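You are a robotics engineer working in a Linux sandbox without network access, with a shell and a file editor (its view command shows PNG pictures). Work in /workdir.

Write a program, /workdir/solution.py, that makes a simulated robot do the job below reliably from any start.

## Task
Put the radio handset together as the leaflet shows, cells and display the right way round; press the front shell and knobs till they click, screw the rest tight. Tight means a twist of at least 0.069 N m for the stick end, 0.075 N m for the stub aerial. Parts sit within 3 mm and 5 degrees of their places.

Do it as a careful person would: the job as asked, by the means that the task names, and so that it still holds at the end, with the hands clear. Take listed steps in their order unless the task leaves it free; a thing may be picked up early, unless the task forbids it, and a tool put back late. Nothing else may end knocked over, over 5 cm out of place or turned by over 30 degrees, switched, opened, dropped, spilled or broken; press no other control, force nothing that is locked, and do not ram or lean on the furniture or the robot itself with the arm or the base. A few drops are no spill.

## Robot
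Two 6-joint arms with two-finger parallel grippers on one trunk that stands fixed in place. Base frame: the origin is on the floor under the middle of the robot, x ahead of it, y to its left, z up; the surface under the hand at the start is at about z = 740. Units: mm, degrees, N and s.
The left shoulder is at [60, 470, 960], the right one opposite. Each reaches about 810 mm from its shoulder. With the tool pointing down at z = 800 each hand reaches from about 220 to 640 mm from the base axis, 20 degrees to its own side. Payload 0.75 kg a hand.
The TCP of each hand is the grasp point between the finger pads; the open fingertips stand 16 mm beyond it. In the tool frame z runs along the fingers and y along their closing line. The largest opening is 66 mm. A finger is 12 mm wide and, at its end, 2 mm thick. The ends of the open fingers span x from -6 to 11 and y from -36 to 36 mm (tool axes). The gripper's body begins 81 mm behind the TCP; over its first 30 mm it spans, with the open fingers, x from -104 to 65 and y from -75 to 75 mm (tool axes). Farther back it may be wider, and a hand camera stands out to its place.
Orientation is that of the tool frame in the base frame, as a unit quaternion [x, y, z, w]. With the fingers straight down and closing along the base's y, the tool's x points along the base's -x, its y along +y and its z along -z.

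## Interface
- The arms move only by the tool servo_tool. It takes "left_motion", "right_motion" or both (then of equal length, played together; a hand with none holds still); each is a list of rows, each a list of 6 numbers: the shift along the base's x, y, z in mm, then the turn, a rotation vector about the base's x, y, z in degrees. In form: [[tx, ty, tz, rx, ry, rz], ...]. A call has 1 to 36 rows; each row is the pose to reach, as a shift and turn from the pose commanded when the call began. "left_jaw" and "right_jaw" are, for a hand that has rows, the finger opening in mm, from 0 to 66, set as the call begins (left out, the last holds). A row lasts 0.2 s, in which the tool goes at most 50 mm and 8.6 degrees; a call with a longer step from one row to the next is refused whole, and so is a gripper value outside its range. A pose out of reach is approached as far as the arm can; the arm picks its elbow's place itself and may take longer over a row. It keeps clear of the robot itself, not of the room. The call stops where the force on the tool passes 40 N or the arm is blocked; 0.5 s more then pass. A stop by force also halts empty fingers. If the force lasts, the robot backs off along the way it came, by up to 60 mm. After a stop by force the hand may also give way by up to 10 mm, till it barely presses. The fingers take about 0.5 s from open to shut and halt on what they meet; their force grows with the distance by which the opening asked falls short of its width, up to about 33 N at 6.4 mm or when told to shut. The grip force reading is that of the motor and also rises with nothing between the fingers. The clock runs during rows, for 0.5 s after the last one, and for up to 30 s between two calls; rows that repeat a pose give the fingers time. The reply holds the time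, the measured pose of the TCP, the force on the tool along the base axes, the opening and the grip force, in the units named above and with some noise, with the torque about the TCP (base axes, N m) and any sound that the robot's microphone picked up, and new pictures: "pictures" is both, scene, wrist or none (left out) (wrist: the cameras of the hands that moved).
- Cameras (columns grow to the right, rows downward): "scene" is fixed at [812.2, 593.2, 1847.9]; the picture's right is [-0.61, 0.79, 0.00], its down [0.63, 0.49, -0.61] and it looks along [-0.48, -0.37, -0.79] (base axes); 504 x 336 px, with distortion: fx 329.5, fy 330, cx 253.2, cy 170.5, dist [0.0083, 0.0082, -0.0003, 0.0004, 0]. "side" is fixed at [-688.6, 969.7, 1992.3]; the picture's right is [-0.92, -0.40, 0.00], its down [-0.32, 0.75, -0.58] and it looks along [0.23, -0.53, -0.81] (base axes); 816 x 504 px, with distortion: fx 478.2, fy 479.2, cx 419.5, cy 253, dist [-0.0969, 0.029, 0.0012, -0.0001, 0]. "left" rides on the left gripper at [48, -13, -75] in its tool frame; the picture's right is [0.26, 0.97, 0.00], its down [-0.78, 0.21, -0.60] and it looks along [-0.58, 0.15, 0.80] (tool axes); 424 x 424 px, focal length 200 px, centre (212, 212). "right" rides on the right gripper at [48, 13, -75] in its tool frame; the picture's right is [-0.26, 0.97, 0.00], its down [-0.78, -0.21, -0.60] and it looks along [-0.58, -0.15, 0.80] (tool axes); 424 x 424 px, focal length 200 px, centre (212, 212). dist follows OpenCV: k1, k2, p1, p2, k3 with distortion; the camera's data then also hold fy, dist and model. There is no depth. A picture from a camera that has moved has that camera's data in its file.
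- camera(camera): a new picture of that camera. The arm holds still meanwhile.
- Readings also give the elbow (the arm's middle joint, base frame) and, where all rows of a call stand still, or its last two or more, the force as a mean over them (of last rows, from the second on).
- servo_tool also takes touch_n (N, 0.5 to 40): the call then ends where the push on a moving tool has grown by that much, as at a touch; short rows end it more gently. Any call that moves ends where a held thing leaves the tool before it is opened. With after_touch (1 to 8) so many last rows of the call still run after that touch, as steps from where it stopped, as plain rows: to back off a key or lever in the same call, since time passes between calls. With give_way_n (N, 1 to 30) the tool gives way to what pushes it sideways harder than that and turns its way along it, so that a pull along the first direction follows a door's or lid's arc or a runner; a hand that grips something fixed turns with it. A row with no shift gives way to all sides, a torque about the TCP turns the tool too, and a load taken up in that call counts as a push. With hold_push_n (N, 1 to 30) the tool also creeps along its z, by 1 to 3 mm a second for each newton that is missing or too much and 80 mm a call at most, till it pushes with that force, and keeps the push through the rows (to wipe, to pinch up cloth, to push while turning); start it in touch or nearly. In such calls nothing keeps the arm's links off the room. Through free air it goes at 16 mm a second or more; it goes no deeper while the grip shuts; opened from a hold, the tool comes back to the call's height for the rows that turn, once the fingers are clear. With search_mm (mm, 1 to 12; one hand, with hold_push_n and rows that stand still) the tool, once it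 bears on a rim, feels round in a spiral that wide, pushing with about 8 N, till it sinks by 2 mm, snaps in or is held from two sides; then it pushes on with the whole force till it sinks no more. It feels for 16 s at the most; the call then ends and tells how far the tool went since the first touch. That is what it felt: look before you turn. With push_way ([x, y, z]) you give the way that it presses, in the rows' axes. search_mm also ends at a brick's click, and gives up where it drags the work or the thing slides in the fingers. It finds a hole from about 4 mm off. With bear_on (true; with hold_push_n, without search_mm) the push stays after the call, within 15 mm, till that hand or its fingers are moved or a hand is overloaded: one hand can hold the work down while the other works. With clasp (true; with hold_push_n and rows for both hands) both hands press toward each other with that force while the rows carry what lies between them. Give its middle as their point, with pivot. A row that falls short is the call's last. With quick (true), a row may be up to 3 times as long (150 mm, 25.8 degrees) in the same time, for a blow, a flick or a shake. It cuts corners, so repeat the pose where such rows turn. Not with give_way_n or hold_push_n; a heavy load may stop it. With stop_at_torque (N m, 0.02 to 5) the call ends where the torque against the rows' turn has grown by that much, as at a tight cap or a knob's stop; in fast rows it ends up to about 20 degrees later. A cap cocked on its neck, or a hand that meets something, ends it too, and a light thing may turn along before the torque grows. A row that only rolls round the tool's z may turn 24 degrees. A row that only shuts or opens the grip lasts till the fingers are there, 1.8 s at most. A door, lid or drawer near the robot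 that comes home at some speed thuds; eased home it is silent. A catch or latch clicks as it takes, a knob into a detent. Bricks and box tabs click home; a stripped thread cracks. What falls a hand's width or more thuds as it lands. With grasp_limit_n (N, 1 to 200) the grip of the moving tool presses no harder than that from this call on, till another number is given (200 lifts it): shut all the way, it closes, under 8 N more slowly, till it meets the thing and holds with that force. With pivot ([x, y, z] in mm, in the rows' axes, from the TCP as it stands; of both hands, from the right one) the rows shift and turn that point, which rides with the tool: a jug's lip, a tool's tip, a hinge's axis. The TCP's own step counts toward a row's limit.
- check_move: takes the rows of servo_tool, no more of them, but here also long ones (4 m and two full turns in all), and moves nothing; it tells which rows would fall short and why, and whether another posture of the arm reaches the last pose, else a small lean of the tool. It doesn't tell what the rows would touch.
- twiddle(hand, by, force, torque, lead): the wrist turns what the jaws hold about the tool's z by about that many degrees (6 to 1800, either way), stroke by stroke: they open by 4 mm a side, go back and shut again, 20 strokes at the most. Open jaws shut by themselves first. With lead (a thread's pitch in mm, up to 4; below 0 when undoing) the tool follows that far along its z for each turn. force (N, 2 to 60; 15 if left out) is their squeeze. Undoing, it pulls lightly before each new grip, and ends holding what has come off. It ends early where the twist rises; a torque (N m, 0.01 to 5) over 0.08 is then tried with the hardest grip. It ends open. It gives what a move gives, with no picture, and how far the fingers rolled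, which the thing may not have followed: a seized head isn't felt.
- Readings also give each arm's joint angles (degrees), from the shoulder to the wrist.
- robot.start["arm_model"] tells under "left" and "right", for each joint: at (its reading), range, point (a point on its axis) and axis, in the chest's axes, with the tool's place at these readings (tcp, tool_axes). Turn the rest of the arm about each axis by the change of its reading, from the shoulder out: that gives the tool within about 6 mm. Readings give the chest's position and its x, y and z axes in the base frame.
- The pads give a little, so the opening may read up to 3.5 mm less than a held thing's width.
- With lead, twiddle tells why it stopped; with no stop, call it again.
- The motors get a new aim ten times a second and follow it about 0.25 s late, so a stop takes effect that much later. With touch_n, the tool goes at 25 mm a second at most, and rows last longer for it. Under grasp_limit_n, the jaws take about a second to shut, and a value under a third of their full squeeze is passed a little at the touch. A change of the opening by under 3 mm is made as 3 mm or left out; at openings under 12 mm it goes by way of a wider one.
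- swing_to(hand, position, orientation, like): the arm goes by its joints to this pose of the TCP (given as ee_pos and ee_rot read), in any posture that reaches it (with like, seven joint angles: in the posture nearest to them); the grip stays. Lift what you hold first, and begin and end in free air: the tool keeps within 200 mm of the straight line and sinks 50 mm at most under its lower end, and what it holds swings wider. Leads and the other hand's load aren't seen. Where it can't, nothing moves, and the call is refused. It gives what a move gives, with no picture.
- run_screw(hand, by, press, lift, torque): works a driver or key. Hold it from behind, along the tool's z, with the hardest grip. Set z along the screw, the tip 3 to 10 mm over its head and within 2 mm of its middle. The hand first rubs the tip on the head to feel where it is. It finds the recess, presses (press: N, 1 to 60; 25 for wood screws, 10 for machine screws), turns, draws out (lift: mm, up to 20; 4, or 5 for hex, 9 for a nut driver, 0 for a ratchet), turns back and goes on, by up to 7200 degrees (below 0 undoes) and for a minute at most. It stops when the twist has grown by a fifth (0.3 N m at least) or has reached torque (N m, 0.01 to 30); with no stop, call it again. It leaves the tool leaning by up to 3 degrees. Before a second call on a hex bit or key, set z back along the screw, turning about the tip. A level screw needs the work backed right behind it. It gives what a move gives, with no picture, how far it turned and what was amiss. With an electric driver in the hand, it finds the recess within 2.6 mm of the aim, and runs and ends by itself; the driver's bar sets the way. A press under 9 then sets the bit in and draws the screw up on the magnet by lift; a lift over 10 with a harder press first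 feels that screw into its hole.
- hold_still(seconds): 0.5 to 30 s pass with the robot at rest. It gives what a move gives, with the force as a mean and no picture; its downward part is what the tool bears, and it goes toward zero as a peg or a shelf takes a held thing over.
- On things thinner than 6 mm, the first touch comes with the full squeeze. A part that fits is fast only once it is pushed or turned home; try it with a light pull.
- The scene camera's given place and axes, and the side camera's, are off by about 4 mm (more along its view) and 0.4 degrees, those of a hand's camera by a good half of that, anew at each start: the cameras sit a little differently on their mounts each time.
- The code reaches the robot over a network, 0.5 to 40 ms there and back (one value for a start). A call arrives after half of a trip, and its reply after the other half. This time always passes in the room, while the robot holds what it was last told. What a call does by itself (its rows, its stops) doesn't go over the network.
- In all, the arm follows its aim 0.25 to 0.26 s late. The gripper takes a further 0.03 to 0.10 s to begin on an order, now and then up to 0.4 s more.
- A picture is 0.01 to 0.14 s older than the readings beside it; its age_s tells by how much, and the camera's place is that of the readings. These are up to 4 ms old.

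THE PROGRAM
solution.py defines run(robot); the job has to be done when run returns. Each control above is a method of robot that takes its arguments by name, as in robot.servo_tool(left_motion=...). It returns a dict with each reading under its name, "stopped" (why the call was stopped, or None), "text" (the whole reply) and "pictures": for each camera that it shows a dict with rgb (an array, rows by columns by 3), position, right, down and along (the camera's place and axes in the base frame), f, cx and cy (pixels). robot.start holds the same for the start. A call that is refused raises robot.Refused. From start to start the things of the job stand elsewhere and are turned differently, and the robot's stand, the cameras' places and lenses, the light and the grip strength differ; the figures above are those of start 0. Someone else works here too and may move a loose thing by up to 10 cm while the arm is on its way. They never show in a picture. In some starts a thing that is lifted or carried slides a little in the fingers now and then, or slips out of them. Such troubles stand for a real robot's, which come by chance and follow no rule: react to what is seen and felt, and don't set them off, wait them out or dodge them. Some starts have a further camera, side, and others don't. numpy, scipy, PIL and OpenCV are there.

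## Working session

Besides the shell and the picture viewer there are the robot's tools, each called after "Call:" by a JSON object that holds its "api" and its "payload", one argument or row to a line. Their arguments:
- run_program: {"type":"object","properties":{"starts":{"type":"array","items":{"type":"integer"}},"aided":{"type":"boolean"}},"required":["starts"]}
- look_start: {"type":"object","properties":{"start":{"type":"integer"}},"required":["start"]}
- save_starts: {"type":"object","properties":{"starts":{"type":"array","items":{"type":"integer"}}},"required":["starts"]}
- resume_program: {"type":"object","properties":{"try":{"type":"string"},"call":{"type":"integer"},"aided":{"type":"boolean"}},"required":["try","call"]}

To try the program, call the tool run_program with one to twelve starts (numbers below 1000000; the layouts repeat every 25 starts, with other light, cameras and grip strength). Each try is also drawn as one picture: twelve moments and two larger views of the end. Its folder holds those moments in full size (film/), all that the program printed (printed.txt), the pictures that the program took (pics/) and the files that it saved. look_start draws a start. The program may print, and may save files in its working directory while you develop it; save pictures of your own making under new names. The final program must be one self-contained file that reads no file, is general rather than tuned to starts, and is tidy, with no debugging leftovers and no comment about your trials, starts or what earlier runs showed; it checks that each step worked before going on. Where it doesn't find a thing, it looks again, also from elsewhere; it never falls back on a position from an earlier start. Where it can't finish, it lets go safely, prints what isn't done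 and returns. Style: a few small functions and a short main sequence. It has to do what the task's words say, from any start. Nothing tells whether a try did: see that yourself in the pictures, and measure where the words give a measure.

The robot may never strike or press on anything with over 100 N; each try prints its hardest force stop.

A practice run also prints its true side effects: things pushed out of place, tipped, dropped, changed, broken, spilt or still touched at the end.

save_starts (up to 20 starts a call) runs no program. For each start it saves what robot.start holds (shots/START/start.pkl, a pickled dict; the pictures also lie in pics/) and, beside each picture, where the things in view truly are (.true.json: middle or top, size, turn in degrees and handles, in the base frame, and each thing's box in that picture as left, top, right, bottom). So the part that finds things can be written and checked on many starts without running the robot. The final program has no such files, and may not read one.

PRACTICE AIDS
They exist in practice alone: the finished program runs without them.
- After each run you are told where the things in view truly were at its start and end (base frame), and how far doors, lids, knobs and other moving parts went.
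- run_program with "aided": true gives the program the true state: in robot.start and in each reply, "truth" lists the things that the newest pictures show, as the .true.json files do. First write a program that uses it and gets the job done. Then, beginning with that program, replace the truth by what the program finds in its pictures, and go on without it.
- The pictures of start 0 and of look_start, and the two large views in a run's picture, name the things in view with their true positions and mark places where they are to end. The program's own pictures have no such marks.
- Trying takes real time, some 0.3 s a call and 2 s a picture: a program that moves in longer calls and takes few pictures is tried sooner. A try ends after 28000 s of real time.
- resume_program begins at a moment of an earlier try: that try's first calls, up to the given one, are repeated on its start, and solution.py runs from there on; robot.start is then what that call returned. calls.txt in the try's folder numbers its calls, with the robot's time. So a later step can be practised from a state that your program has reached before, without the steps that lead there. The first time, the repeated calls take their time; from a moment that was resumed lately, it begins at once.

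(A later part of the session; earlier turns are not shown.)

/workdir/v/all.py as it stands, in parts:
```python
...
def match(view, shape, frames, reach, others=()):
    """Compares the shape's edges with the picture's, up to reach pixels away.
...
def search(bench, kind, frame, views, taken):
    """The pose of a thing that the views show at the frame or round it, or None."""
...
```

```bash
cd /workdir; cat src/b_models.py src/c_vision.py; cat tools/build.py tools/harness.py tools/hooks.py
```

```text
# ---------------------------------------------------------------- models

# Each colour is one or two boxes in the space of tones: brightness, red over green, green over blue.
COLOURS = dict(any=[((0, 9), (-9, 9), (-9, 9))],
               mat=[((4.2, 5.6), (-0.24, -0.08), (0.08, 0.22))],
               wood=[((4.4, 5.6), (0.12, 0.26), (0.2, 0.36)), ((5.35, 9), (0, 0.2), (0.2, 0.32))],
               black=[((0, 4.2), (-0.1, 0.15), (-0.04, 0.2)), ((0, 4.6), (-0.03, 0.07), (-0.05, 0.08))],
               grey=[((0, 9), (-0.04, 0.07), (-0.05, 0.08))],
               white=[((4.7, 9), (-0.03, 0.1), (-0.04, 0.13))],
               screen=[((4.8, 9), (-0.07, 0.02), (0.08, 0.22)), ((5.45, 9), (-0.05, 0.02), (0, 0.2))],
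               red=[((0, 9), (0.5, 2), (0, 0.33))],
               orange=[((4.6, 9), (0.33, 0.7), (0.22, 0.48))],
               yellow=[((0, 9), (0.05, 0.35), (0.47, 2))],
               green=[((0, 9), (-1, -0.15), (0.33, 0.62))],
               teal=[((0, 4.45), (-1, -0.02), (0, 0.22)), ((0, 5.3), (-1, -0.27), (-0.01, 0.1))],
               sky=[((4.7, 9), (-0.33, -0.17), (-0.16, -0.05))],
               blue=[((0, 5.2), (-1, -0.12), (-1, -0.2))],
               purple=[((0, 9), (0.08, 0.45), (-1, -0.15))],
               lilac=[((0, 9), (-0.02, 0.12), (-0.14, 0.08))])
COLOUR_RANGES = np.array([(boxes[0], boxes[-1]) for boxes in COLOURS.values()], np.float32)
(ANY, GREEN_MAT, WOOD, BLACK, GREY, WHITE, SCREEN, RED, ORANGE, YELLOW, GREEN, TEAL, SKY, BLUE, PURPLE,
 LILAC) = range(len(COLOURS))
SIGNS = (1, -1)
ROUND = 24


def loft(colour, *levels):
    """A solid through rectangles, each given by its x range, y range and height."""
    return colour, np.array([(x, y, z) for xs, ys, z in levels for x in xs for y in ys])


FINGER = Shape([loft(BLACK, ((-1.6, 8.3), (0, 1.8), 15.8), ((-16, 16.4), (3.9, 19.8), -25)),
                loft(BLACK, ((-16, 16.4), (3.9, 19.8), -25), ((-26, 23), (6, 27), -50)),
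                loft(BLACK, ((8, 22), (3, 24), -38), ((8, 29), (2, 24), -48), ((-26, 29), (1, 24), -81))], 3)
FINGERTIP, PAD_MIDDLE, WIDE_OPEN = 15.8, 3.3, 66
GRIPPER_BODY = Shape([box(BLACK, (64, 156), (-120, -78)), box(BLACK, (44, 56), (-110, -70), (48, 0)),
                      box(BLACK, (80, 60), (-135, -89), (-68, 0)), box(BLACK, (80, 90), (-230, -120))], 5)


def finger_poses(tool, opening):
    return [tool @ np.diag([1, sign, 1, 1]) @ pose((0, opening / 2, 0)) for sign in SIGNS]


def frame_walls(size, wall, heights, at=(0, 0), colour=GREY):
    """Four walls round an opening of the given size."""
    return [box(colour, np.where(axis, wall, np.add(size, 2 * wall)), heights, at + sign * axis * np.add(size, wall) / 2)
            for axis in np.eye(2) for sign in SIGNS]


FLOOR = 4.0
POCKETS = [((15.2, 15.2), 14, (54, sign * y)) for sign in SIGNS for y in (22, 50, 74)] + \
          [((51.2, 51.2), 12, (8, sign * 52)) for sign in SIGNS] + \
          [((25.2, 33.2), 11, (22, 0)), ((29.2, 41.2), 13, (-14, 0))]
SHELL_SOLIDS = (
    [box(GREY, (138, 178), (0, FLOOR))] + frame_walls((134, 174), 3, (0, 12))
    + [wall for size, top, at in POCKETS for wall in frame_walls(size, 2, (FLOOR, top), at)]
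    + [box(GREY, (9.5, 1.6), (FLOOR, 18), (-45, y)) for y in (-81, -13, 13, 81)]
    + [box(GREY, (2.2, 6), (FLOOR, 15), (x, y)) for x in (-34, -56) for y in (-71, -23, 23, 71)]
    + [box(GREY, (3.5, 4), (FLOOR, 19), (x, sign * y)) for sign in SIGNS
       for x, y in ((65, 35), (-65, 8), (18, 85), (-30, 85))]
    + [box(ANY, (3.2, 12.2), (FLOOR, 4.3), (-45, y)) for y in (-59, -35, 35, 59)]
    + [box(ANY, (12.2, 3.2), (FLOOR, 4.3), (-45, y)) for y in (-59, 35)]
    + [box(GREY, (24.5, 17.5), (0, 12), (82.3, 0)), rod(ANY, 9.2, (12, 27.3), (86, 0), 6),
       rod(ANY, (6, 6, 3.6), (27.3, 34, 35.2), (86, 0), 12)])
NEST = [box(GREY, (5.3, 28), (0, 6), (a * 73.5, b * 49)) for a in SIGNS for b in SIGNS] + \
       [box(GREY, (108, 5.3), (0, 6), (0, sign * 93.5)) for sign in SIGNS]
PINS = [rod(GREY, 4.5, (0, 8), at, 6) for at in [(-115, 28), (-115, -28), (-100, -240), (-100, -287), (35, -290)]
        + list(itertools.product((-84, -106), (149, 197, 245, 293)))]
MAT_SIZE, TABLE_EDGE = np.array([300, 650]), -200
MAT = Shape([box(GREEN_MAT, MAT_SIZE - 9.4, (-0.05, 0))], 6)
MAT_WITH_SHELL = Shape(MAT.solids + NEST + SHELL_SOLIDS, 5)
UPRIGHT, UPSIDE_DOWN = np.eye(4), about(X, 180)
ON_SIDE = [about(Y, 90) @ about(Z, turn) for turn in (0, 90, 180, 270)]


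def by_sides(point, along_x, along_y):
    """A hold: the ways to pinch a point, each with the turn that brings y onto the closing line, and the width."""
    return [(point, 90 * k * Z, width) for k, width in enumerate((along_y, along_x) * 2) if width]


def by_round(height, width):
    return [(height * Z, turn * Z, width) for turn in np.arange(ROUND) * 360 / ROUND]


def by_ends(length):
    return [(length / 2 * Z, 90 * sign * X, length) for sign in SIGNS]


class Kind:
    """A kind of part.

    Its first solid is its body. repeats tells how often a full turn about z brings it onto itself, and rests how it
    can lie. Its first hold is the one by which it goes into its seat.
    """

    def __init__(self, name, solids, repeats, rests, holds, spacing=2.0):
        self.name, self.repeats, self.rests, self.holds = name, repeats, np.array(rests), holds
        self.shape = Shape(solids, spacing)
        self.colour, corners = solids[0]
        self.middle, self.size = corners.mean(0), np.ptp(corners, axis=0)
        self.body = Shape([solid for solid in solids if solid[0] == self.colour], 1.5 * spacing)
        self.body.sharp[:] = False


def toggle(name, colour):
    solids = [box(colour, (13.5, 13.5), (0, 26.3)), rod(ANY, 6.2, (26.3, 33)),
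              rod(colour, (3, 4.9, 2.5), (33, 45.8, 47.3), sides=8)]
    return Kind(name + ' toggle', solids, 4, [UPRIGHT, ON_SIDE[0]], [by_sides(20 * Z, 14, 14), by_ends(47)])


def gimbal(name, colour):
    solids = [box(colour, (49, 49), (0, 24.6)), rod(ANY, 39.7, (24.6, 27), sides=20), rod(GREY, 26.7, (26, 27.2)),
              rod(ANY, 6.6, (27, 42), sides=8), rod(ANY, (3.6, 3.6, 2), (42, 48.5, 49.5), sides=8)]
    return Kind(name + ' gimbal', solids, 4, [UPRIGHT, ON_SIDE[0]], [by_sides(19 * Z, 50, 50), by_round(38, 7)], 3)


BACK = Kind('back shell', SHELL_SOLIDS, 1, [UPRIGHT],
            [by_sides((-68.5, y, z), 3, None) for z in (10, 11, 12, 13) for y in (35, 47, 56)], 3)
RADIO = Kind('radio module', [box(PURPLE, (23.4, 31.6), (0, 17)), box(LILAC, (17.5, 22.3), (17, 19.2))],
             2, [UPRIGHT, UPSIDE_DOWN] + ON_SIDE[:2], [by_sides(z * Z, 24, 32) for z in (14, 9)] + [by_ends(19)])
CELL = Kind('cell', [rod(SKY, 18, (0, 53)), rod(RED, 18, (53, 65))], ROUND, [ON_SIDE[0], UPRIGHT],
            [by_round(32.5, 18)], 3)
DISPLAY = Kind('display', [box(BLACK, (27.4, 39.2), (0, 26.8)), box(SCREEN, (17.4, 34.2), (26, 27.1), (2.9, 0)),
                           box(ORANGE, (4.6, 34.6), (26, 27.1), (-10.5, 0))],
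               1, [UPRIGHT, UPSIDE_DOWN] + ON_SIDE, [by_sides(z * Z, 28, 40) for z in (19, 13)] + [by_ends(27)], 3)
TOGGLES = [toggle('red', RED), toggle('yellow', YELLOW), toggle('green', GREEN), toggle('white', WHITE)]
POT = Kind('potentiometer', [box(TEAL, (13.5, 13.5), (0, 20.4)), box(ANY, (13.5, 13.5), (20.4, 26.1)),
                             box(WHITE, (12.5, 12.5), (26, 26.3)), rod(ANY, 7.5, (26.3, 32.2), sides=12),
                             rod(ANY, (4.9, 4.9, 2.5), (32, 38.3, 39.3), sides=8)],
           4, [UPRIGHT, ON_SIDE[0]], [by_sides(20 * Z, 14, 14), by_ends(39)])
GIMBALS = [gimbal('red', RED), gimbal('blue', BLUE)]
PLATE = 24.0
FRONT = Kind('front shell', [box(WHITE, (140, 180), (0, PLATE)), box(ANY, (22, 11.5), (PLATE, 38.3), (18, 0)),
                             box(ANY, (25, 36.5), (PLATE - 1, PLATE + 0.1), (-14, 0))]
             + [rod(ANY, width, (PLATE - 1, PLATE + 0.1), (x, sign * y), sides) for sign in SIGNS
                for width, x, y, sides in ((42, 8, 52, 24), (9, 54, 22, 8), (9, 54, 50, 8), (9, 54, 74, 8))],
             1, [UPRIGHT], [by_sides((18, 0, z), 22, 12) for z in (31, 34)], 4)
KNOB = Kind('knob', [rod(BLACK, 15.6, (0, 14)), rod(WHITE, 11.3, (13, 14.3))],
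            ROUND, [UPRIGHT, UPSIDE_DOWN, ON_SIDE[0]], [by_round(8, 16), by_ends(14)])
STICK_END = Kind('stick end', [rod(YELLOW, 13.4, (0, 17.6)), rod(ANY, 4.5, (-0.1, 1), sides=8)],
                 ROUND, [UPRIGHT, UPSIDE_DOWN, ON_SIDE[0]], [by_round(9.5, 14), by_ends(18)], 1.5)
AERIAL = Kind('aerial', [rod(BLACK, (11.6, 8.3, 5), (18, 79.6, 81.2)), rod(BLACK, 14.4, (0, 18))],
              ROUND, [UPRIGHT, ON_SIDE[0] @ about(Y, 2)], [by_round(13, 15), by_round(35, 11)], 3)
# ---------------------------------------------------------------- pictures

FOCAL, CENTRE, FINGER_ROW = 200.4, 211.5, 135
MAT_COLOUR = np.array([124, 148, 124])


def tones(rgb):
    """Brightness and two colour differences, on a logarithmic scale."""
    logs = np.log(np.asarray(rgb, np.float32) + 20)
    return logs @ np.array([[1 / 3, 1, 0], [1 / 3, -1, 1], [1 / 3, 0, -1]], np.float32)


def likeness(colours, tone, shade=0):
    """How well each tone fits its colour, from 0 to 1, where shade may have taken so much of its brightness."""
    distances = []
    for ranges in (COLOUR_RANGES[colours, 0], COLOUR_RANGES[colours, 1]):
        low, high = ranges[..., 0] - np.float32((shade, shade / 20, shade / 20)), ranges[..., 1]
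        beyond = np.maximum(0, np.maximum(low - tone, tone - high)) * np.float32((5, 20, 20))
        distances.append(dot(beyond, beyond))
    return np.exp(-0.5 * np.minimum(*distances))


class View:
    """A hand-camera picture with the arm's state at the time."""

    def __init__(self, arm, rgb, shade=0):
        self.arm, self.joints, self.opening, self.rgb, self.shade = arm, arm.joints, arm.opening, rgb, shade
        self.develop()

    def develop(self):
        self.tones = tones(cv2.GaussianBlur(self.rgb.astype(np.float32), (0, 0), 0.7) * self.arm.white_balance)
        self.locate()

    def locate(self):
        self.tool = self.arm.true_pose(self.joints)
        self.camera = self.tool @ self.arm.mount()

    def pixels(self, points):
        local = (points - self.camera[:3, 3]) @ self.camera[:3, :3]
        depth = np.maximum(local[..., 2], 1e-3)
        return local[..., :2] / depth[..., None] * FOCAL + CENTRE, depth

    def sample(self, pixels):
        flat = np.resize(pixels.astype(np.float32), (pixels.size // 2048 + 1, 1024, 2))
        values = cv2.remap(self.tones, flat, None, cv2.INTER_LINEAR, borderMode=cv2.BORDER_REPLICATE)
        return values.reshape(-1, 3)[:pixels.size // 2].reshape(pixels.shape[:-1] + (3,))

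    def shows(self, points, others=(), margin=1.0):
        """Whether each point is in the picture, not behind a finger or one of the other (shape, pose)."""
        pixels, _ = self.pixels(points)
        seen = (abs(pixels - CENTRE) < CENTRE - 4).all(-1)
        fingers = [(FINGER, frame, margin, FINGER_ROW) for frame in finger_poses(self.tool, self.opening)]
        for shape, frame, grown, row in fingers + [(shape, frame, -0.25, 0) for shape, frame in others]:
            back, test = inv(frame), seen & (pixels[..., 1] > row)
            seen[test] = ~shape.hides(apply(back, self.camera[None, :3, 3]), apply(back, points[test]), grown)
        return seen


def outline(view, shape, frames, others):
    """The edge points that the view should show of the shape in each of the frames."""
    eyes = apply(inv(frames), view.camera[None, :3, 3])
    facing = dot(shape.normals, (eyes - shape.points)[:, :, None]) > 0
    border = facing[..., 0] != facing[..., 1]
    which, index = np.nonzero(border | facing[..., 0] & shape.sharp)
    if len(frames) <= 10:
        free = ~shape.hides(eyes[which, 0], shape.points[index])
        which, index = which[free], index[free]
    world = [dot(frames[which, :3, :3], v[index, None]) for v in (shape.points, shape.tangents, shape.middles)]
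    lever, tangent, middle = world
    origin = frames[which, :3, 3]
    seen = view.shows(origin + lever, others)
    return [v[seen] for v in (which, index, border[which, index], origin, lever, tangent, middle)]


def match(view, shape, frames, reach, others=()):
    """Compares the shape's edges with the picture's, up to reach pixels away.

    For each frame, gives the normal equations of the nudge that lays them on one another, and a score.
    """
    which, index, border, origin, lever, tangent, middle = outline(view, shape, frames, others)
    pixel, depth = view.pixels(origin + lever)
    along = view.pixels(origin + lever + tangent)[0] - pixel
    across = unit(along[:, ::-1] * (1, -1))
    across *= np.sign(dot(across, pixel - view.pixels(origin + middle)[0]) + 1e-9)[:, None]
    offsets = np.arange(-round(reach) - 3, round(reach) + 4)
    profile = view.sample(pixel[:, None] + across[:, None] * offsets[:, None])
    contrast = norm((profile[:, 2:] - profile[:, :-2]) * np.float32((1, 1.5, 1.2)))
    before, peak, after = contrast[:, 1:-3], contrast[:, 2:-2], contrast[:, 3:-1]
    found = offsets[3:-3] + np.clip(0.5 * (after - before) / np.maximum(2 * peak - before - after, 1e-6), -1, 1)
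    alike = likeness(shape.colours[index, None], profile, view.shade)
    inside, outside = np.maximum(alike[:, 1:-5], alike[:, :-6]), np.minimum(alike[:, 5:-1], alike[:, 6:])
    merit = (peak >= np.maximum(before, after)) * peak ** 2 / (peak ** 2 + 0.07 ** 2)
    apart = 0.8 * ~np.isin(shape.colours[index, None], (ANY, GREY))
    merit *= np.where(border[:, None], inside * (1 - apart * outside), np.maximum(inside, outside))
    merit *= np.exp(-2 * (found / reach) ** 2)
    best = np.arange(len(index)), merit.argmax(1)
    merit, found, length = merit[best], found[best], norm(along)
    normal = np.c_[across * FOCAL, -dot(across, pixel - CENTRE)] / depth[:, None] @ view.camera[:3, :3].T
    rows = np.c_[normal, np.radians(np.cross(lever, normal)), found]
    weighted = rows * np.sqrt(merit * np.minimum(length, 3) / 3)[:, None]
    ends = np.searchsorted(which, np.arange(len(frames) + 1))
    sums = np.array([weighted[a:b].T @ weighted[a:b] for a, b in zip(ends, ends[1:])])
    main = border & (shape.colours[index] == shape.solids[0][0])
    credit = np.where(main, merit, 0.5 * (merit - 0.3))
    score = np.stack([np.bincount(which, length * v, len(frames)) for v in (credit, main)], -1)
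    return sums[:, :6, :6], sums[:, :6, 6], score


def colour_match(view, shape, frames, others=()):
    """For each frame, how many of the shape's patches in sight have their colour, and how many are in sight."""
    points, normals, colours = shape.patches
    eyes = apply(inv(frames), view.camera[None, :3, 3])
    which, index = np.nonzero((dot(normals, unit(eyes - points)) > 0.25) & (colours != ANY))
    if len(frames) <= 10:
        free = ~shape.hides(eyes[which, 0], points[index], -0.05)
        which, index = which[free], index[free]
    world = dot(frames[which, :3, :3], points[index, None]) + frames[which, :3, 3]
    seen = view.shows(world, others)
    alike = likeness(colours[index], view.sample(view.pixels(world)[0]), view.shade)
    return np.stack([np.bincount(which, seen * v, len(frames)) for v in (alike, 1)], -1)


def quality(views, shape, frames, others=(), reach=2):
    """How well the views show the shape in each frame, by its edges and its colours; about 0 to 1."""
    edges = sum(match(view, shape, frames, reach, others)[2] for view in views)
    colours = sum(colour_match(view, shape, frames, others) for view in views)
    return np.sqrt(edges[:, 0].clip(0) / (edges[:, 1] + 20) * colours[:, 0] / (colours[:, 1] + 3))


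def fit(views, shape, frames, slack, reaches, others=()):
    """Refines the frames in all views. slack is how far they may stray: six spreads, or an information matrix."""
    start, prior = frames, np.diag(np.power(slack, -2.0)) if np.ndim(slack) == 1 else slack
    for reach in reaches:
        information, pull, score = map(sum, zip(*(match(view, shape, frames, reach, others) for view in views)))
        trust = min(1, (2 / reach) ** 2)
        pull = pull * trust + dot(prior, step_between(frames, start)[:, None])
        frames = nudged(frames, np.linalg.solve(information * trust + prior, pull[..., None])[..., 0])
    return frames, score, information


def sharpness(view, shape, frame, frames, others=()):
    """For many frames near one, how much contrast the picture has along the shape's edges, from 0 to 1."""
    _, index, _, origin, lever, tangent, _ = outline(view, shape, frame[None], others)
    if len(index) == 0:
        return np.zeros(len(frames))
    along = view.pixels(origin + lever + tangent)[0] - view.pixels(origin + lever)[0]
    evenly = np.searchsorted(np.cumsum(norm(along)), np.linspace(0, 0.999, 300) * norm(along).sum())
    across = unit(along[evenly, ::-1] * (1, -1))
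    pixels = view.pixels(apply(frames, shape.points[index[evenly]]))[0]
    return np.tanh(norm(view.sample(pixels + across) - view.sample(pixels - across)) / 0.4).mean(-1)


"""build.py [last=N] [resume=run:call] | final"""
import glob,sys,json
s=''.join(open(f).read() for f in sorted(glob.glob('/workdir/src/*.py')))
cfg={}
for a in sys.argv[1:]:
    if '=' in a:
        k,v=a.split('='); cfg[k]=[glob.glob('/workdir/runs/'+v.split(':')[0]+'*')[0].split('/')[-1],int(v.split(':')[1])] if k=='resume' else json.loads(v)
json.dump(cfg,open('/workdir/v/cfg.json','w'))
open('/workdir/solution.py','w').write(s if 'final' in sys.argv else s+open('/workdir/tools/harness.py').read())


# ================================================================ DEV HARNESS
import os, pickle, sys, time, traceback, json, copyreg
np.set_printoptions(linewidth=200, suppress=True, precision=1)
CFG = json.load(open('/workdir/v/cfg.json'))
KINDS = {k.name: k for k in CLEAREST_FIRST + [BACK]}
LOG = open('log.txt', 'w'); DEV = dict(n=0, views=[], calls=[], stack=[], part=None, t0=time.time())
def say(*a): print(f"[{DEV['n']}]", *a, file=LOG, flush=True)
class Rec:
    def __init__(s, r): s.r = r; s.start = r.start; s.Refused = r.Refused
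    def __getattr__(s, n):
        def f(**k):
            x = getattr(s.r, n)(**k); DEV['n'] += 1
            DEV['calls'].append((DEV['n'], n, '/'.join(DEV['stack']), k, {q: y for q, y in x.items() if q not in ('pictures',)}))
            if x.get('truth'): DEV['truth'] = x['truth']
            if x.get('stopped'): say('   STOP', x['stopped'][:150])
            for q in x:
                if 'sound' in q or 'hear' in q: say('   SOUND', q, x[q])
            return x
        return f
def state(b):
    return dict(arms=[{k: v for k, v in vars(a).items() if k not in ('robot', 'reply')} for a in b.arms],
                parts=[{k: (tuple(v._replace(arm=None)) if k == 'leg' and v else v) for k, v in vars(p).items() if k not in ('kind', 'seat', 'entry', 'fixing', 'torque', 'travel')} for p in [b.shell] + b.parts], mat=b.mat)
def restore(b, s):
    for a, d in zip(b.arms, s['arms']): vars(a).update(d)
    for p, d in zip([b.shell] + b.parts, s['parts']):
        vars(p).update(d)
        if p.leg: p.leg = Leg(*p.leg)._replace(arm=b.left)
        if 'fast' not in d: p.fast = p.seated and p.fixing != SET
    b.mat = s['mat']
def brief(f): return f"{f[:3,3]} tilt {np.degrees(np.arccos(np.clip(f[2,2],-1,1))):.0f}"
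def versus(part, frame):
    key = {'front shell': 'front', 'potentiometer': 'potent', 'stick end': 'stick end', 'back shell': 'back', 'radio module': 'radio'}.get(part.kind.name, part.kind.name.split()[-1])
    c = part.kind.shape.corners; cen = apply(frame, ((c.max(0) + c.min(0)) / 2)[None])[0]
    ts = [t for t in DEV.get('truth', []) if key in t['name'] and 'centre' in t]
    if not ts: return ''
    t = min(ts, key=lambda t: norm(cen - t['centre'])); return f"truth err {cen - t['centre']} tilt {t['tilt']} yaw {t['yaw']}"
def hook(name, before=None, after=None):
    f = globals()[name]
    def g(*a, **k):
        DEV['stack'].append(name)
        try:
            if before: before(*a, **k)
            r = f(*a, **k)
            if after: after(r, *a, **k)
            return r
        except Mishap as e:
            if not getattr(e, 'told', 0): e.told = 1; say('MISHAP', '/'.join(DEV['stack']), e)
            raise
        finally: DEV['stack'].pop()
    globals()[name] = g
_look = Arm.look
def look(a, **k):
    v = _look(a, **k); b = DEV['bench']
    DEV['views'].append(dict(n=DEV['n'], tag='/'.join(DEV['stack']), arm=a.name, joints=v.joints, opening=v.opening, png=cv2.imencode('.png', v.rgb)[1],
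        part=([b.shell] + b.parts).index(DEV['part']) if DEV['part'] else -1, state=pickle.loads(pickle.dumps(state(b))), truth=DEV.get('truth'), held=a.held))
    return v
Arm.look = look
_move = Arm.move
def move(a, target, *r, **k):
    try: _move(a, target, *r, **k)
    finally: say('    move', DEV['stack'][-1:], step_between(target, a.tool), 'F', a.reply[a.name + '_contact_force'], 'w', a.opening)
Arm.move = move
class Done(Exception): pass
def checkpoint(b, part):
    DEV['part'] = part; i = ([b.shell] + b.parts).index(part)
    os.makedirs('ck', exist_ok=True); pickle.dump(state(b), open(f"ck/{DEV['n']}.pkl", 'wb'))
    if DEV.get('bd') is not b.backdrop: DEV['bd'] = b.backdrop; np.savez_compressed('ck/backdrop', b.backdrop)
    say(f"== part {i} {part.kind.name} real {time.time() - DEV['t0']:.0f}s cpu {time.process_time():.0f}s")
    if i > CFG.get('last', 99): raise Done
exec(open('/workdir/tools/hooks.py').read())
_run, _init = run, Bench.__init__
def init(b, robot):
    _init(b, robot); DEV['bench'] = b
    if CFG.get('resume'):
        d, n = CFG['resume']; restore(b, pickle.load(open(f'/workdir/runs/{d}/ck/{n}.pkl', 'rb'))); DEV['n'] = n
        b.backdrop = np.load(f'/workdir/runs/{d}/ck/backdrop.npz')['arr_0']
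        for name in ('survey', 'get_bearings', 'take_stock'):
            def once(*a, name=name, f=globals()[name]): globals()[name] = f
            globals()[name] = once
Bench.__init__ = init
def run(robot):
    try: _run(Rec(robot))
    except Done: pass
    except Exception: say(traceback.format_exc()); print(traceback.format_exc().strip().split("\n")[-1][:150])
    pickle.dump((DEV['views'], DEV['calls']), open('rec.pkl', 'wb'))
    say('END'); print(f"calls {DEV['n']} real {time.time() - DEV['t0']:.0f}s cpu {time.process_time():.0f}s")
for n_ in ('survey','get_bearings','look_around','travel','put_down','check_hole','insert','sinks_in','let_go','approach','straddle','take_hold','lift','check_seat','free_hands','seek_handset','press_home','screw_home','hover','park'): hook(n_)
hook('take_stock', after=lambda r,b,v: say('stock', b.mat[:3,3], [p.kind.name for p in b.parts if p.frame is None]))
hook('move_on', before=checkpoint); hook('fasten', before=checkpoint); hook('recover', before=checkpoint)
hook('seek', before=lambda b,p: say('SEEK'), after=lambda r,b,p: say('  found', brief(p.frame), p.seated, versus(p,p.frame)))
hook('plan', after=lambda L,b,p: say(f' plan {L.arm.name} cost {L.cost:.1f} final {L.final} w {L.width} open {L.opening} tilt {tilt(p.frame@L.grip):.0f}/{tilt(L.target@L.grip):.0f} from', brief(p.frame), 'to', brief(L.target)))
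hook('track', after=lambda r,b,p,v: say('  track', brief(r), 'moved', step_between(p.frame,r), 'q %.2f'%quality([v],p.kind.shape,r[None],nearby(b.things(p),r[:3,3],80))[0], versus(p,r)))
def _hb(b,*a): DEV['before']=b.shell.frame
hook('track_handset', before=_hb, after=lambda r,b,*a: say('  handset moved', step_between(DEV['before'],b.shell.frame)))
hook('track_in_hand', after=lambda r,p,v,h: say('  in hand moved', step_between(h,r)))
hook('sinks_in', after=lambda r,a,h,e: say('  sinks', r, step_between(h,a.tool)))
hook('shows_seated', after=lambda r,b,p,v: say('  shows seated', r, versus(p,p.frame)))
hook('tighten', after=lambda r,a,t: say('  tighten', r, a.twist, versus(DEV['part'],DEV['part'].frame)))
_bd,_roll=Arm.bear_down,Arm.roll
def bear_down(a,t,f):
    try: _bd(a,t,f)
    finally: say('    press',f,step_between(a.taken_at,a.tool)[:3],a.reply[a.name+'_contact_force'])
def roll(a,t,**k):
    try: _roll(a,t,**k)
    finally: say('    roll %.0f'%t,a.tool[:3,3],'T',a.twist,versus(DEV['part'],DEV['part'].frame))
Arm.bear_down,Arm.roll=bear_down,roll
```

```bash
cd /workdir; cat tools/seat.py | head -50; cat tools/sub.py; cat tools/brief.py; cat tools/rp.py; ls runs | tail -20
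```

```text
from ds import *
def one(i):
    b,p,v=get(i); k=p.kind; v.shade=.8
    t=truth_of(k,p.frame,v.truth)
    if not t or p.fast: return
    try: track_handset(b,v,[]); ok=1
    except Mishap: ok=0
    seat=raised(b.shell.frame@p.seat,p.travel); others=b.things(p); mid=middle_of(k,seat)
    f=snapped(v,k.shape,seat,mid,(1,.35),others); d=step_between(seat,f)
    off=middle_of(k,f)-mid; away=unit((mid-v.camera[:3,3])*(1,1,0))
    return v.id,k.name,ok,t['centre']+gauge(b)-cen(k,seat),t['tilt'],off@away,np.cross(away,off)[2],d[5],sharpness(v,k.shape,f,f[None],others)[0],quality([v],k.shape,f[None],others)[0],shows_seated(b,p,[v])
R=[r for r in pmap(one,ids('check_seat',sys.argv[1:])) if r]; G=[]
for id,k,ok,e,tl,a,c,yaw,s,q,old in R:
    bad=abs(e[2])>2.5 or norm(e[:2])>4 or tl>4 and k!='cell'
    if not bad: G.append((a,c,s,q))
    if bad or not ok or np.hypot(a,c)>1.8 or s<.4 or q<.4: print(id,k[:8].ljust(8),'BAD' if bad else '   ',ok,e.round(1),tl,'off %.1f %.1f yaw %.0f s %.2f q %.2f'%(a,c,yaw,s,q),old)
G=np.array(G); print(len(G),G.mean(0),G.std(0))
import glob,re
def path(p): return glob.glob('/workdir/src/'+p+'*')[0]
def sub(p,a,b,c=1):
    p=path(p); s=open(p).read(); assert a in s,a; open(p,'w').write(s.replace(a,b) if c==0 else s.replace(a,b,c))
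def fn(p,name,new):
    """replace top-level def/class or method `name` (with its indentation) by new text"""
    p=path(p); s=open(p).read()
    m=re.search(r'^( *)(def|class) '+name+r'\b.*\n(?:\1 .*\n|\n)*',s,re.M); assert m,name
    old=m.group(0); tail=old[len(old.rstrip('\n')):]
    open(p,'w').write(s[:m.start()]+(new.strip('\n')+tail if new else '')+s[m.end():])
"""brief.py RUN : one line per start + mishaps"""
import sys,glob,re
for d in sorted(glob.glob(f'/workdir/runs/{sys.argv[1]}*')):
    L=open(d+'/log.txt').read().split('\n'); part=''; out=[]
    for l in L:
        m=re.match(r'\[(\d+)\] == part (\d+) (.*) real',l)
        if m: part=m.group(2)+' '+m.group(3)
        if 'MISHAP' in l or 'Error' in l or 'crack' in l or 'thud' in l: out.append('   '+part+': '+l[:130].replace('MISHAP ','').replace('move_on/',''))
    s='\n'.join(L); ok=open(d+'/printed.txt').read()
    print(d.split('/')[-1], 'DONE' if 'put together' in ok else 'FAIL at '+part, 'miss', s.count('sinks False'), re.findall(r'calls.*',ok)[-1:])
    if len(sys.argv)<3: print('\n'.join(out[:9])) if out else 0
from lib import *
class Rp:
    def __init__(s,run):
        s.dir=[d for d in sorted(glob.glob(f'/workdir/runs/{run}*'))][0] if '_' not in run else '/workdir/runs/'+run
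        s.V,s.calls=pickle.load(open(s.dir+'/rec.pkl','rb'))
    def at(s,n):
        r=[v for v in s.V if v['n']>=n][0]; return s.get(r)
    def get(s,r):
        b=Bench.__new__(Bench); b.arms=b.right,b.left=[Arm.__new__(Arm) for _ in 'ab']; b.shell,b.parts=Part(BACK,UPRIGHT,0),leaflet(); st=r['state']
        for a,d in zip(b.arms,st['arms']): vars(a).update(d)
        for p,d in zip([b.shell]+b.parts,st['parts']): vars(p).update(d)
        b.mat=st['mat']
        if not hasattr(s,'bd'): f=s.dir+'/ck/backdrop.npz'; s.bd=np.load(f)['arr_0'] if os.path.exists(f) else None
        b.backdrop=s.bd
        v=View(b.arms[r['arm']=='left'],cv2.imdecode(r['png'],1)); v.n=r['n']; v.tag=r['tag']; v.held=r['held']; v.truth=r['truth']
        return b,([b.shell]+b.parts)[r['part']],v
    def all(s,tag=''):
        for r in s.V:
            if tag in r['tag'] and r['part']>=0: yield s.get(r)
def crop(v,p,items,r=60,scale=3): return label(draw(v,items,scale,roi_of(v,p,r)),v.n)
021_start19
021_start23
021_start5
022_start0
023_start0
024_start0
025_start0
026_start0
027_start0
028_start0
029_start0
030_start201
030_start202
030_start203
030_start204
030_start207
030_start210
030_start213
030_start219
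031_start202
```

```bash
cd /workdir; for r in runs/030_*; do echo $r; grep -E "== part|sinks|in hand moved" $r/log.txt | awk '/== part/{p=$4" "$5} /in hand/{h=$0; sub(/.*moved/,"",h)} /sinks False/{s=$0; sub(/.*False/,"",s); print "  ",p,"| held",h,"| at",s}' | cut -c1-130 | head -9; done
```

```text
runs/030_start201
   5 red | held  [ 0.5 -0.1 -0.2 -0.1  1.   0. ] | at  [ 0.6  1.3  9.6  0.1 -0.5  0.1]
   5 red | held  [ 0.2 -0.   0.1  0.2  0.3 -0.1] | at  [ 4.1  1.5  9.6  0.2 -1.   0.1]
   10 potentiometer | held  [ 0.9 -0.3 -0.8 -0.1  1.5 -0. ] | at  [ 0.3 -1.   9.4 -0.  -0.2 -0.3]
   10 potentiometer | held  [ 0.7 -0.2 -1.4 -0.   0.1 -0.1] | at  [ 0.4 -0.3 10.7 -0.2 -0.1 -0.3]
   10 potentiometer | held  [-0.2 -0.1  0.   0.1 -0.8 -0. ] | at  [ 2.   0.4 10.7  0.2 -0.8  0.1]
runs/030_start202
   1 radio | held  [ 0.7  0.   4.1  0.1  1.8 -0.2] | at  [ 0.6 -0.5  6.7 -0.1 -0.1 -0.4]
   6 yellow | held  [ 1.   0.2 -0.  -0.3  1.  -0.1] | at  [ 1.4  0.2 10.6  0.2 -0.3 -0.2]
   6 yellow | held  [ 0.4 -0.2 -0.8  0.2 -0.1  0. ] | at  [ 1.6  1.5 11.7 -0.  -0.5  0.7]
   6 yellow | held  [ 0.2 -0.2 -0.9 -0.  -1.7  0. ] | at  [ 2.   0.6 12.7  0.2 -0.6  0.1]
   6 yellow | held  [ 0.2 -0.2 -1.   0.  -0.8 -0.1] | at  [ 2.9  0.  13.4  0.2 -0.7 -0. ]
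   6 yellow | held  [ 0.2 -0.1 -0.7 -0.  -0.1 -0. ] | at  [ 2.5  0.3 13.9 -0.1 -0.8  0. ]
runs/030_start203
   5 red | held  [ 1.   0.2 -0.4  0.2  0.4  0. ] | at  [ 0.8 -0.  10.   0.  -0.  -0. ]
   11 red | held  [ 0.5  0.6 -1.3  0.   0.3  0. ] | at  [ 2.3  0.8  9.3  0.3 -0.5  0.3]
   11 red | held  [-0.  -0.  -0.2  0.2 -0.4 -0. ] | at  [ 1.3 -1.6  9.3 -0.2 -0.4  0.1]
   12 blue | held  [ 0.5  0.6  1.5  0.6  0.4 -0.2] | at  [ 1.   0.3  7.   0.   0.1 -0.1]
runs/030_start204
   1 radio | held  [ 0.7  0.2 -0.4  0.   2.1  0. ] | at  [ 2.6  0.1  6.7  0.1 -0.6  0.1]
   1 radio | held  [ 0.1  0.   0.1 -0.   0.8 -0.1] | at  [-0.4 -0.6  5.7 -0.2  0.  -0.2]
   5 red | held  [ 0.4 -0.  -0.2  0.3  0.4 -0.1] | at  [ 0.2 -0.8  7.8 -0.1 -0.1  0.1]
   6 yellow | held  [ 0.6  0.1 -4.1 -0.  -0.1 -0. ] | at  [ 1.7  0.   9.9  0.2 -0.4 -0. ]
   10 potentiometer | held  [ 2.2  0.2 -3.1  0.4  1.8 -0.2] | at  [ 3.4  0.3  7.  -0.1 -1.1  0.3]
runs/030_start207
runs/030_start210
   5 red | held  [ 2.8 -0.7  3.  -0.6  7.   0.2] | at  [ 2.5 -2.5 11.1 -0.3 -0.8  0.3]
   5 red | held  [-0.5 -0.1  0.2  0.3 -0.5 -0.2] | at  [ 3.   0.8 12.8  0.1 -1.1 -0.2]
   5 red | held  [ 0.4 -0.2 -1.1 -0.1 -0.   0.2] | at  [ 2.5  0.2 12.4 -0.1 -0.8 -0.2]
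   5 red | held  [ 0.1 -0.1 -1.  -0.2 -0.2  0.2] | at  [ 2.9 -0.  13.3 -0.1 -1.  -0.6]
   5 red | held  [ 0.1 -0.  -0.7 -0.1 -0.4  0.1] | at  [ 3.1  0.7 12.8 -0.1 -1.1  0.1]
   6 yellow | held  [ 1.5 -0.1 -1.3  0.3 -0.4  0.1] | at  [ 2.4 -0.2 10.1 -0.  -0.7 -0.2]
   6 yellow | held  [ 0.3 -0.2 -1.3  0.2 -0.9 -0.1] | at  [ 2.4  0.4 11.6 -0.  -0.4  0.2]
   6 yellow | held  [ 0.6 -0.2 -1.3 -0.1 -0.2 -0.2] | at  [ 1.8 -0.1 12.7  0.  -0.5  0.3]
   6 yellow | held  [-0.  -0.1 -0.8 -0.1 -0.7 -0.1] | at  [ 2.1  0.1 13.8  0.2 -0.7  0.3]
runs/030_start213
   4 display | held  [ 0.3  0.2  0.2 -0.1  0.7 -0.3] | at  [ 3.1  0.1  8.   0.2 -0.5  0.2]
   10 potentiometer | held  [ 0.2 -0.1  2.  -0.  -0.4 -0.2] | at  [ 2.9  0.9  8.8  0.4 -0.5 -0.2]
   18 aerial | held  [ 0.1 -0.2 -0.9  0.4 -1.9 -0. ] | at  [ 0.3  0.2  2.6 -0.  -0.   0.1]
   18 aerial | held  [ 0.2  0.  -1.2  0.  -1.   0. ] | at  [ 0.8  0.1  3.5  0.1 -0.5  0.3]
runs/030_start219
```

```bash
cd /workdir; grep -hE "== part|sinks|in hand|handset moved" runs/030_start210/log.txt | sed -n 1,200p | grep -A42 "part 4 " | cut -c1-140 | head -50
```

```text
[162] == part 4 display real 315s cpu 32s
[178] == part 4 display real 345s cpu 32s
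[189]   in hand moved [ 0.5  0.3 -1.  -0.   0.3  0. ]
[189]   handset moved [ 0.4  0.1  0.4  0.  -0.1 -0.2]
[190]     move ['sinks_in'] [ 1.4  0.3  0.2  0.2 -0.4 -0. ] F [1.7, -0.1, 0.9] w 38.7
[191]     move ['sinks_in'] [-0.1  0.6 -0.1  0.2 -0.1 -0.1] F [0.1, -0.2, 0.7] w 38.7
[192]     move ['sinks_in'] [-1.9  0.5 -1.2  0.1  0.6 -0.1] F [-3.6, 0.2, 1.1] w 38.7
[193]     move ['sinks_in'] [ 2.1 -1.5  3.1 -0.3 -0.7  0.2] F [1.9, 0.4, -0.9] w 38.7
[194]     move ['sinks_in'] [ 1.   0.3 -0.2 -0.1 -0.2  0.1] F [-5.2, 0.4, 0.6] w 38.7
[195]     move ['sinks_in'] [ 0.5  0.1  0.8 -0.  -0.2  0.1] F [4.1, -0.4, -2.7] w 38.7
[196]     move ['sinks_in'] [-0.5  0.3  0.2  0.1  0.   0.1] F [1.9, -1.1, 1.4] w 38.7
[197]     move ['sinks_in'] [ 0.5 -0.5  0.2 -0.  -0.2  0.1] F [0.4, -0.3, 1.3] w 38.7
[198]     move ['sinks_in'] [ 0.1 -0.3  1.5  0.1 -0.  -0.2] F [0.0, 0.8, 5.8] w 38.7
[198]   sinks True [ 0.5 -0.9  0.5  0.  -0.3 -0.1]
[203]   handset moved [ 0.4 -1.  -0.4  0.  -0.2 -0.1]
[203] == part 5 red toggle real 380s cpu 34s
[216] == part 5 red toggle real 397s cpu 34s
[231]   in hand moved [ 0.   0.   0.   0.1  0.7 -0. ]
[231]   handset moved [-0.4 -0.5  0.3 -0.1 -0.2  0.1]
[232]     move ['sinks_in'] [ 2.8 -0.6  1.   0.   0.1 -0. ] F [0.5, 0.2, 1.4] w 12.8
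[233]     move ['sinks_in'] [ 2.5 -0.2  0.6 -0.  -0.  -0.1] F [4.3, 0.7, -2.3] w 12.8
[234]     move ['sinks_in'] [ 2.   0.3  0.5 -0.   0.  -0.1] F [3.5, -0.4, -1.0] w 12.8
[235]     move ['sinks_in'] [ 1.9  0.3  0.5 -0.  -0.  -0.1] F [3.1, -1.3, -1.1] w 12.8
[236]     move ['sinks_in'] [ 1.6  0.2  0.6 -0.  -0.  -0.1] F [4.5, -0.2, -1.5] w 12.8
[237]     move ['sinks_in'] [ 1.6  0.2  0.4 -0.  -0.1 -0.1] F [3.4, 0.2, -2.6] w 12.8
[238]     move ['sinks_in'] [ 0.1  0.2  0.2 -0.   0.  -0.1] F [4.9, -0.1, -2.0] w 12.8
[239]     move ['sinks_in'] [-0.3  0.  -0.5 -0.  -0.1 -0.1] F [1.5, -0.4, 2.2] w 12.8
[240]     move ['sinks_in'] [ 0.2 -0.2  0.5 -0.  -0.   0.2] F [-0.7, 0.4, 7.6] w 12.8
[240]   sinks True [-0.1 -0.2 -0.5 -0.  -0.1  0.1]
[245]   handset moved [-0.3 -0.1  0.3 -0.2 -0.1  0.1]
[245] == part 5 red toggle real 433s cpu 35s
[247]   handset moved [-0.   0.4 -0.4 -0.3  0.3  0.1]
[257] == part 5 red toggle real 449s cpu 36s
[269]   in hand moved [ 2.8 -0.7  3.  -0.6  7.   0.2]
[269]   handset moved [ 0.6  0.3  0.4  0.3 -0.1 -0. ]
[270]     move ['sinks_in'] [ 1.2 -0.7  1.4 -0.  -0.   0. ] F [-5.1, -0.3, 6.8] w 13.0
[271]     move ['sinks_in'] [ 1.7 -1.1  1.  -0.1 -0.3 -0.1] F [-0.1, -2.5, 14.3] w 13.0
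[272]     move ['sinks_in'] [ 1.9 -1.3  0.8 -0.1 -0.4 -0.1] F [-0.3, -3.3, 12.8] w 12.8
[273]     move ['sinks_in'] [ 1.8 -1.3  0.7 -0.1 -0.4 -0.1] F [2.8, -3.8, 10.6] w 12.8
[274]     move ['sinks_in'] [ 1.4 -1.2  0.7 -0.1 -0.3 -0.2] F [3.9, -2.0, 8.6] w 12.8
[275]     move ['sinks_in'] [ 1.  -0.8  0.7 -0.  -0.3 -0.2] F [2.6, -2.6, 9.8] w 12.8
[276]     move ['sinks_in'] [ 0.6 -0.8  0.5 -0.2 -0.2 -0. ] F [4.5, -2.6, 11.2] w 12.8
[277]     move ['sinks_in'] [ 2.5 -2.5  5.6 -0.3 -0.8  0.3] F [-1.7, -4.6, 17.5] w 12.8
[277]   sinks False [ 2.5 -2.5 11.1 -0.3 -0.8  0.3]
```

```bash
cd /workdir; cat > tools/sk.py <<'E'
import re,glob,sys,numpy as np
np.set_printoptions(precision=2,suppress=True,linewidth=150)
A=[]
for f in sorted(sum((glob.glob(f'/workdir/runs/{p}*/log.txt') for p in sys.argv[1:]),[])):
    mv=[];part=''
    for l in open(f):
        m=re.match(r'\[(\d+)\] == part (\d+)',l)
        if m: part=int(m.group(2))
        if "move ['sinks_in']" in l: mv.append(np.array(re.search(r"\] \[(.*?)\] F",l).group(1).split(),float))
        if '  sinks ' in l:
            ok='True' in l; k=-2 if ok and part not in (16,17,18) else -1
            if len(mv)>=-k+1: A.append((part,ok,len(mv)+k,*mv[k-1][:3],*mv[k][:3]))
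            mv=[]
A=np.array(A); g=A[A[:,1]==1]; b=A[A[:,1]==0]
for n,x in (('ok',g),('miss',b)): print(n,len(x),'settles',x[:,2].mean(),'settled rms',np.sqrt((x[:,3:6]**2).mean(0)),'after mean',x[:,6:].mean(0),'std',x[:,6:].std(0))
print({int(p):f"{int(A[A[:,0]==p,1].sum())}/{(A[:,0]==p).sum()}" for p in np.unique(A[:,0])})
E
python tools/sk.py 030 029 028 027 026
```

```text
ok 83 settles 3.602409638554217 settled rms [0.38 0.36 0.5 ] after mean [-0.14  0.13 -0.05] std [0.78 0.56 0.76]
miss 37 settles 4.054054054054054 settled rms [0.78 0.58 1.27] after mean [ 1.67 -0.04  5.24] std [1.2  1.1  1.94]
{1: '8/11', 2: '7/7', 3: '7/7', 4: '6/7', 5: '7/16', 6: '5/16', 7: '5/7', 8: '4/4', 9: '4/4', 10: '9/14', 11: '4/6', 12: '4/5', 13: '3/3', 14: '2/2', 15: '2/2', 16: '2/2', 17: '2/2', 18: '2/5'}
```

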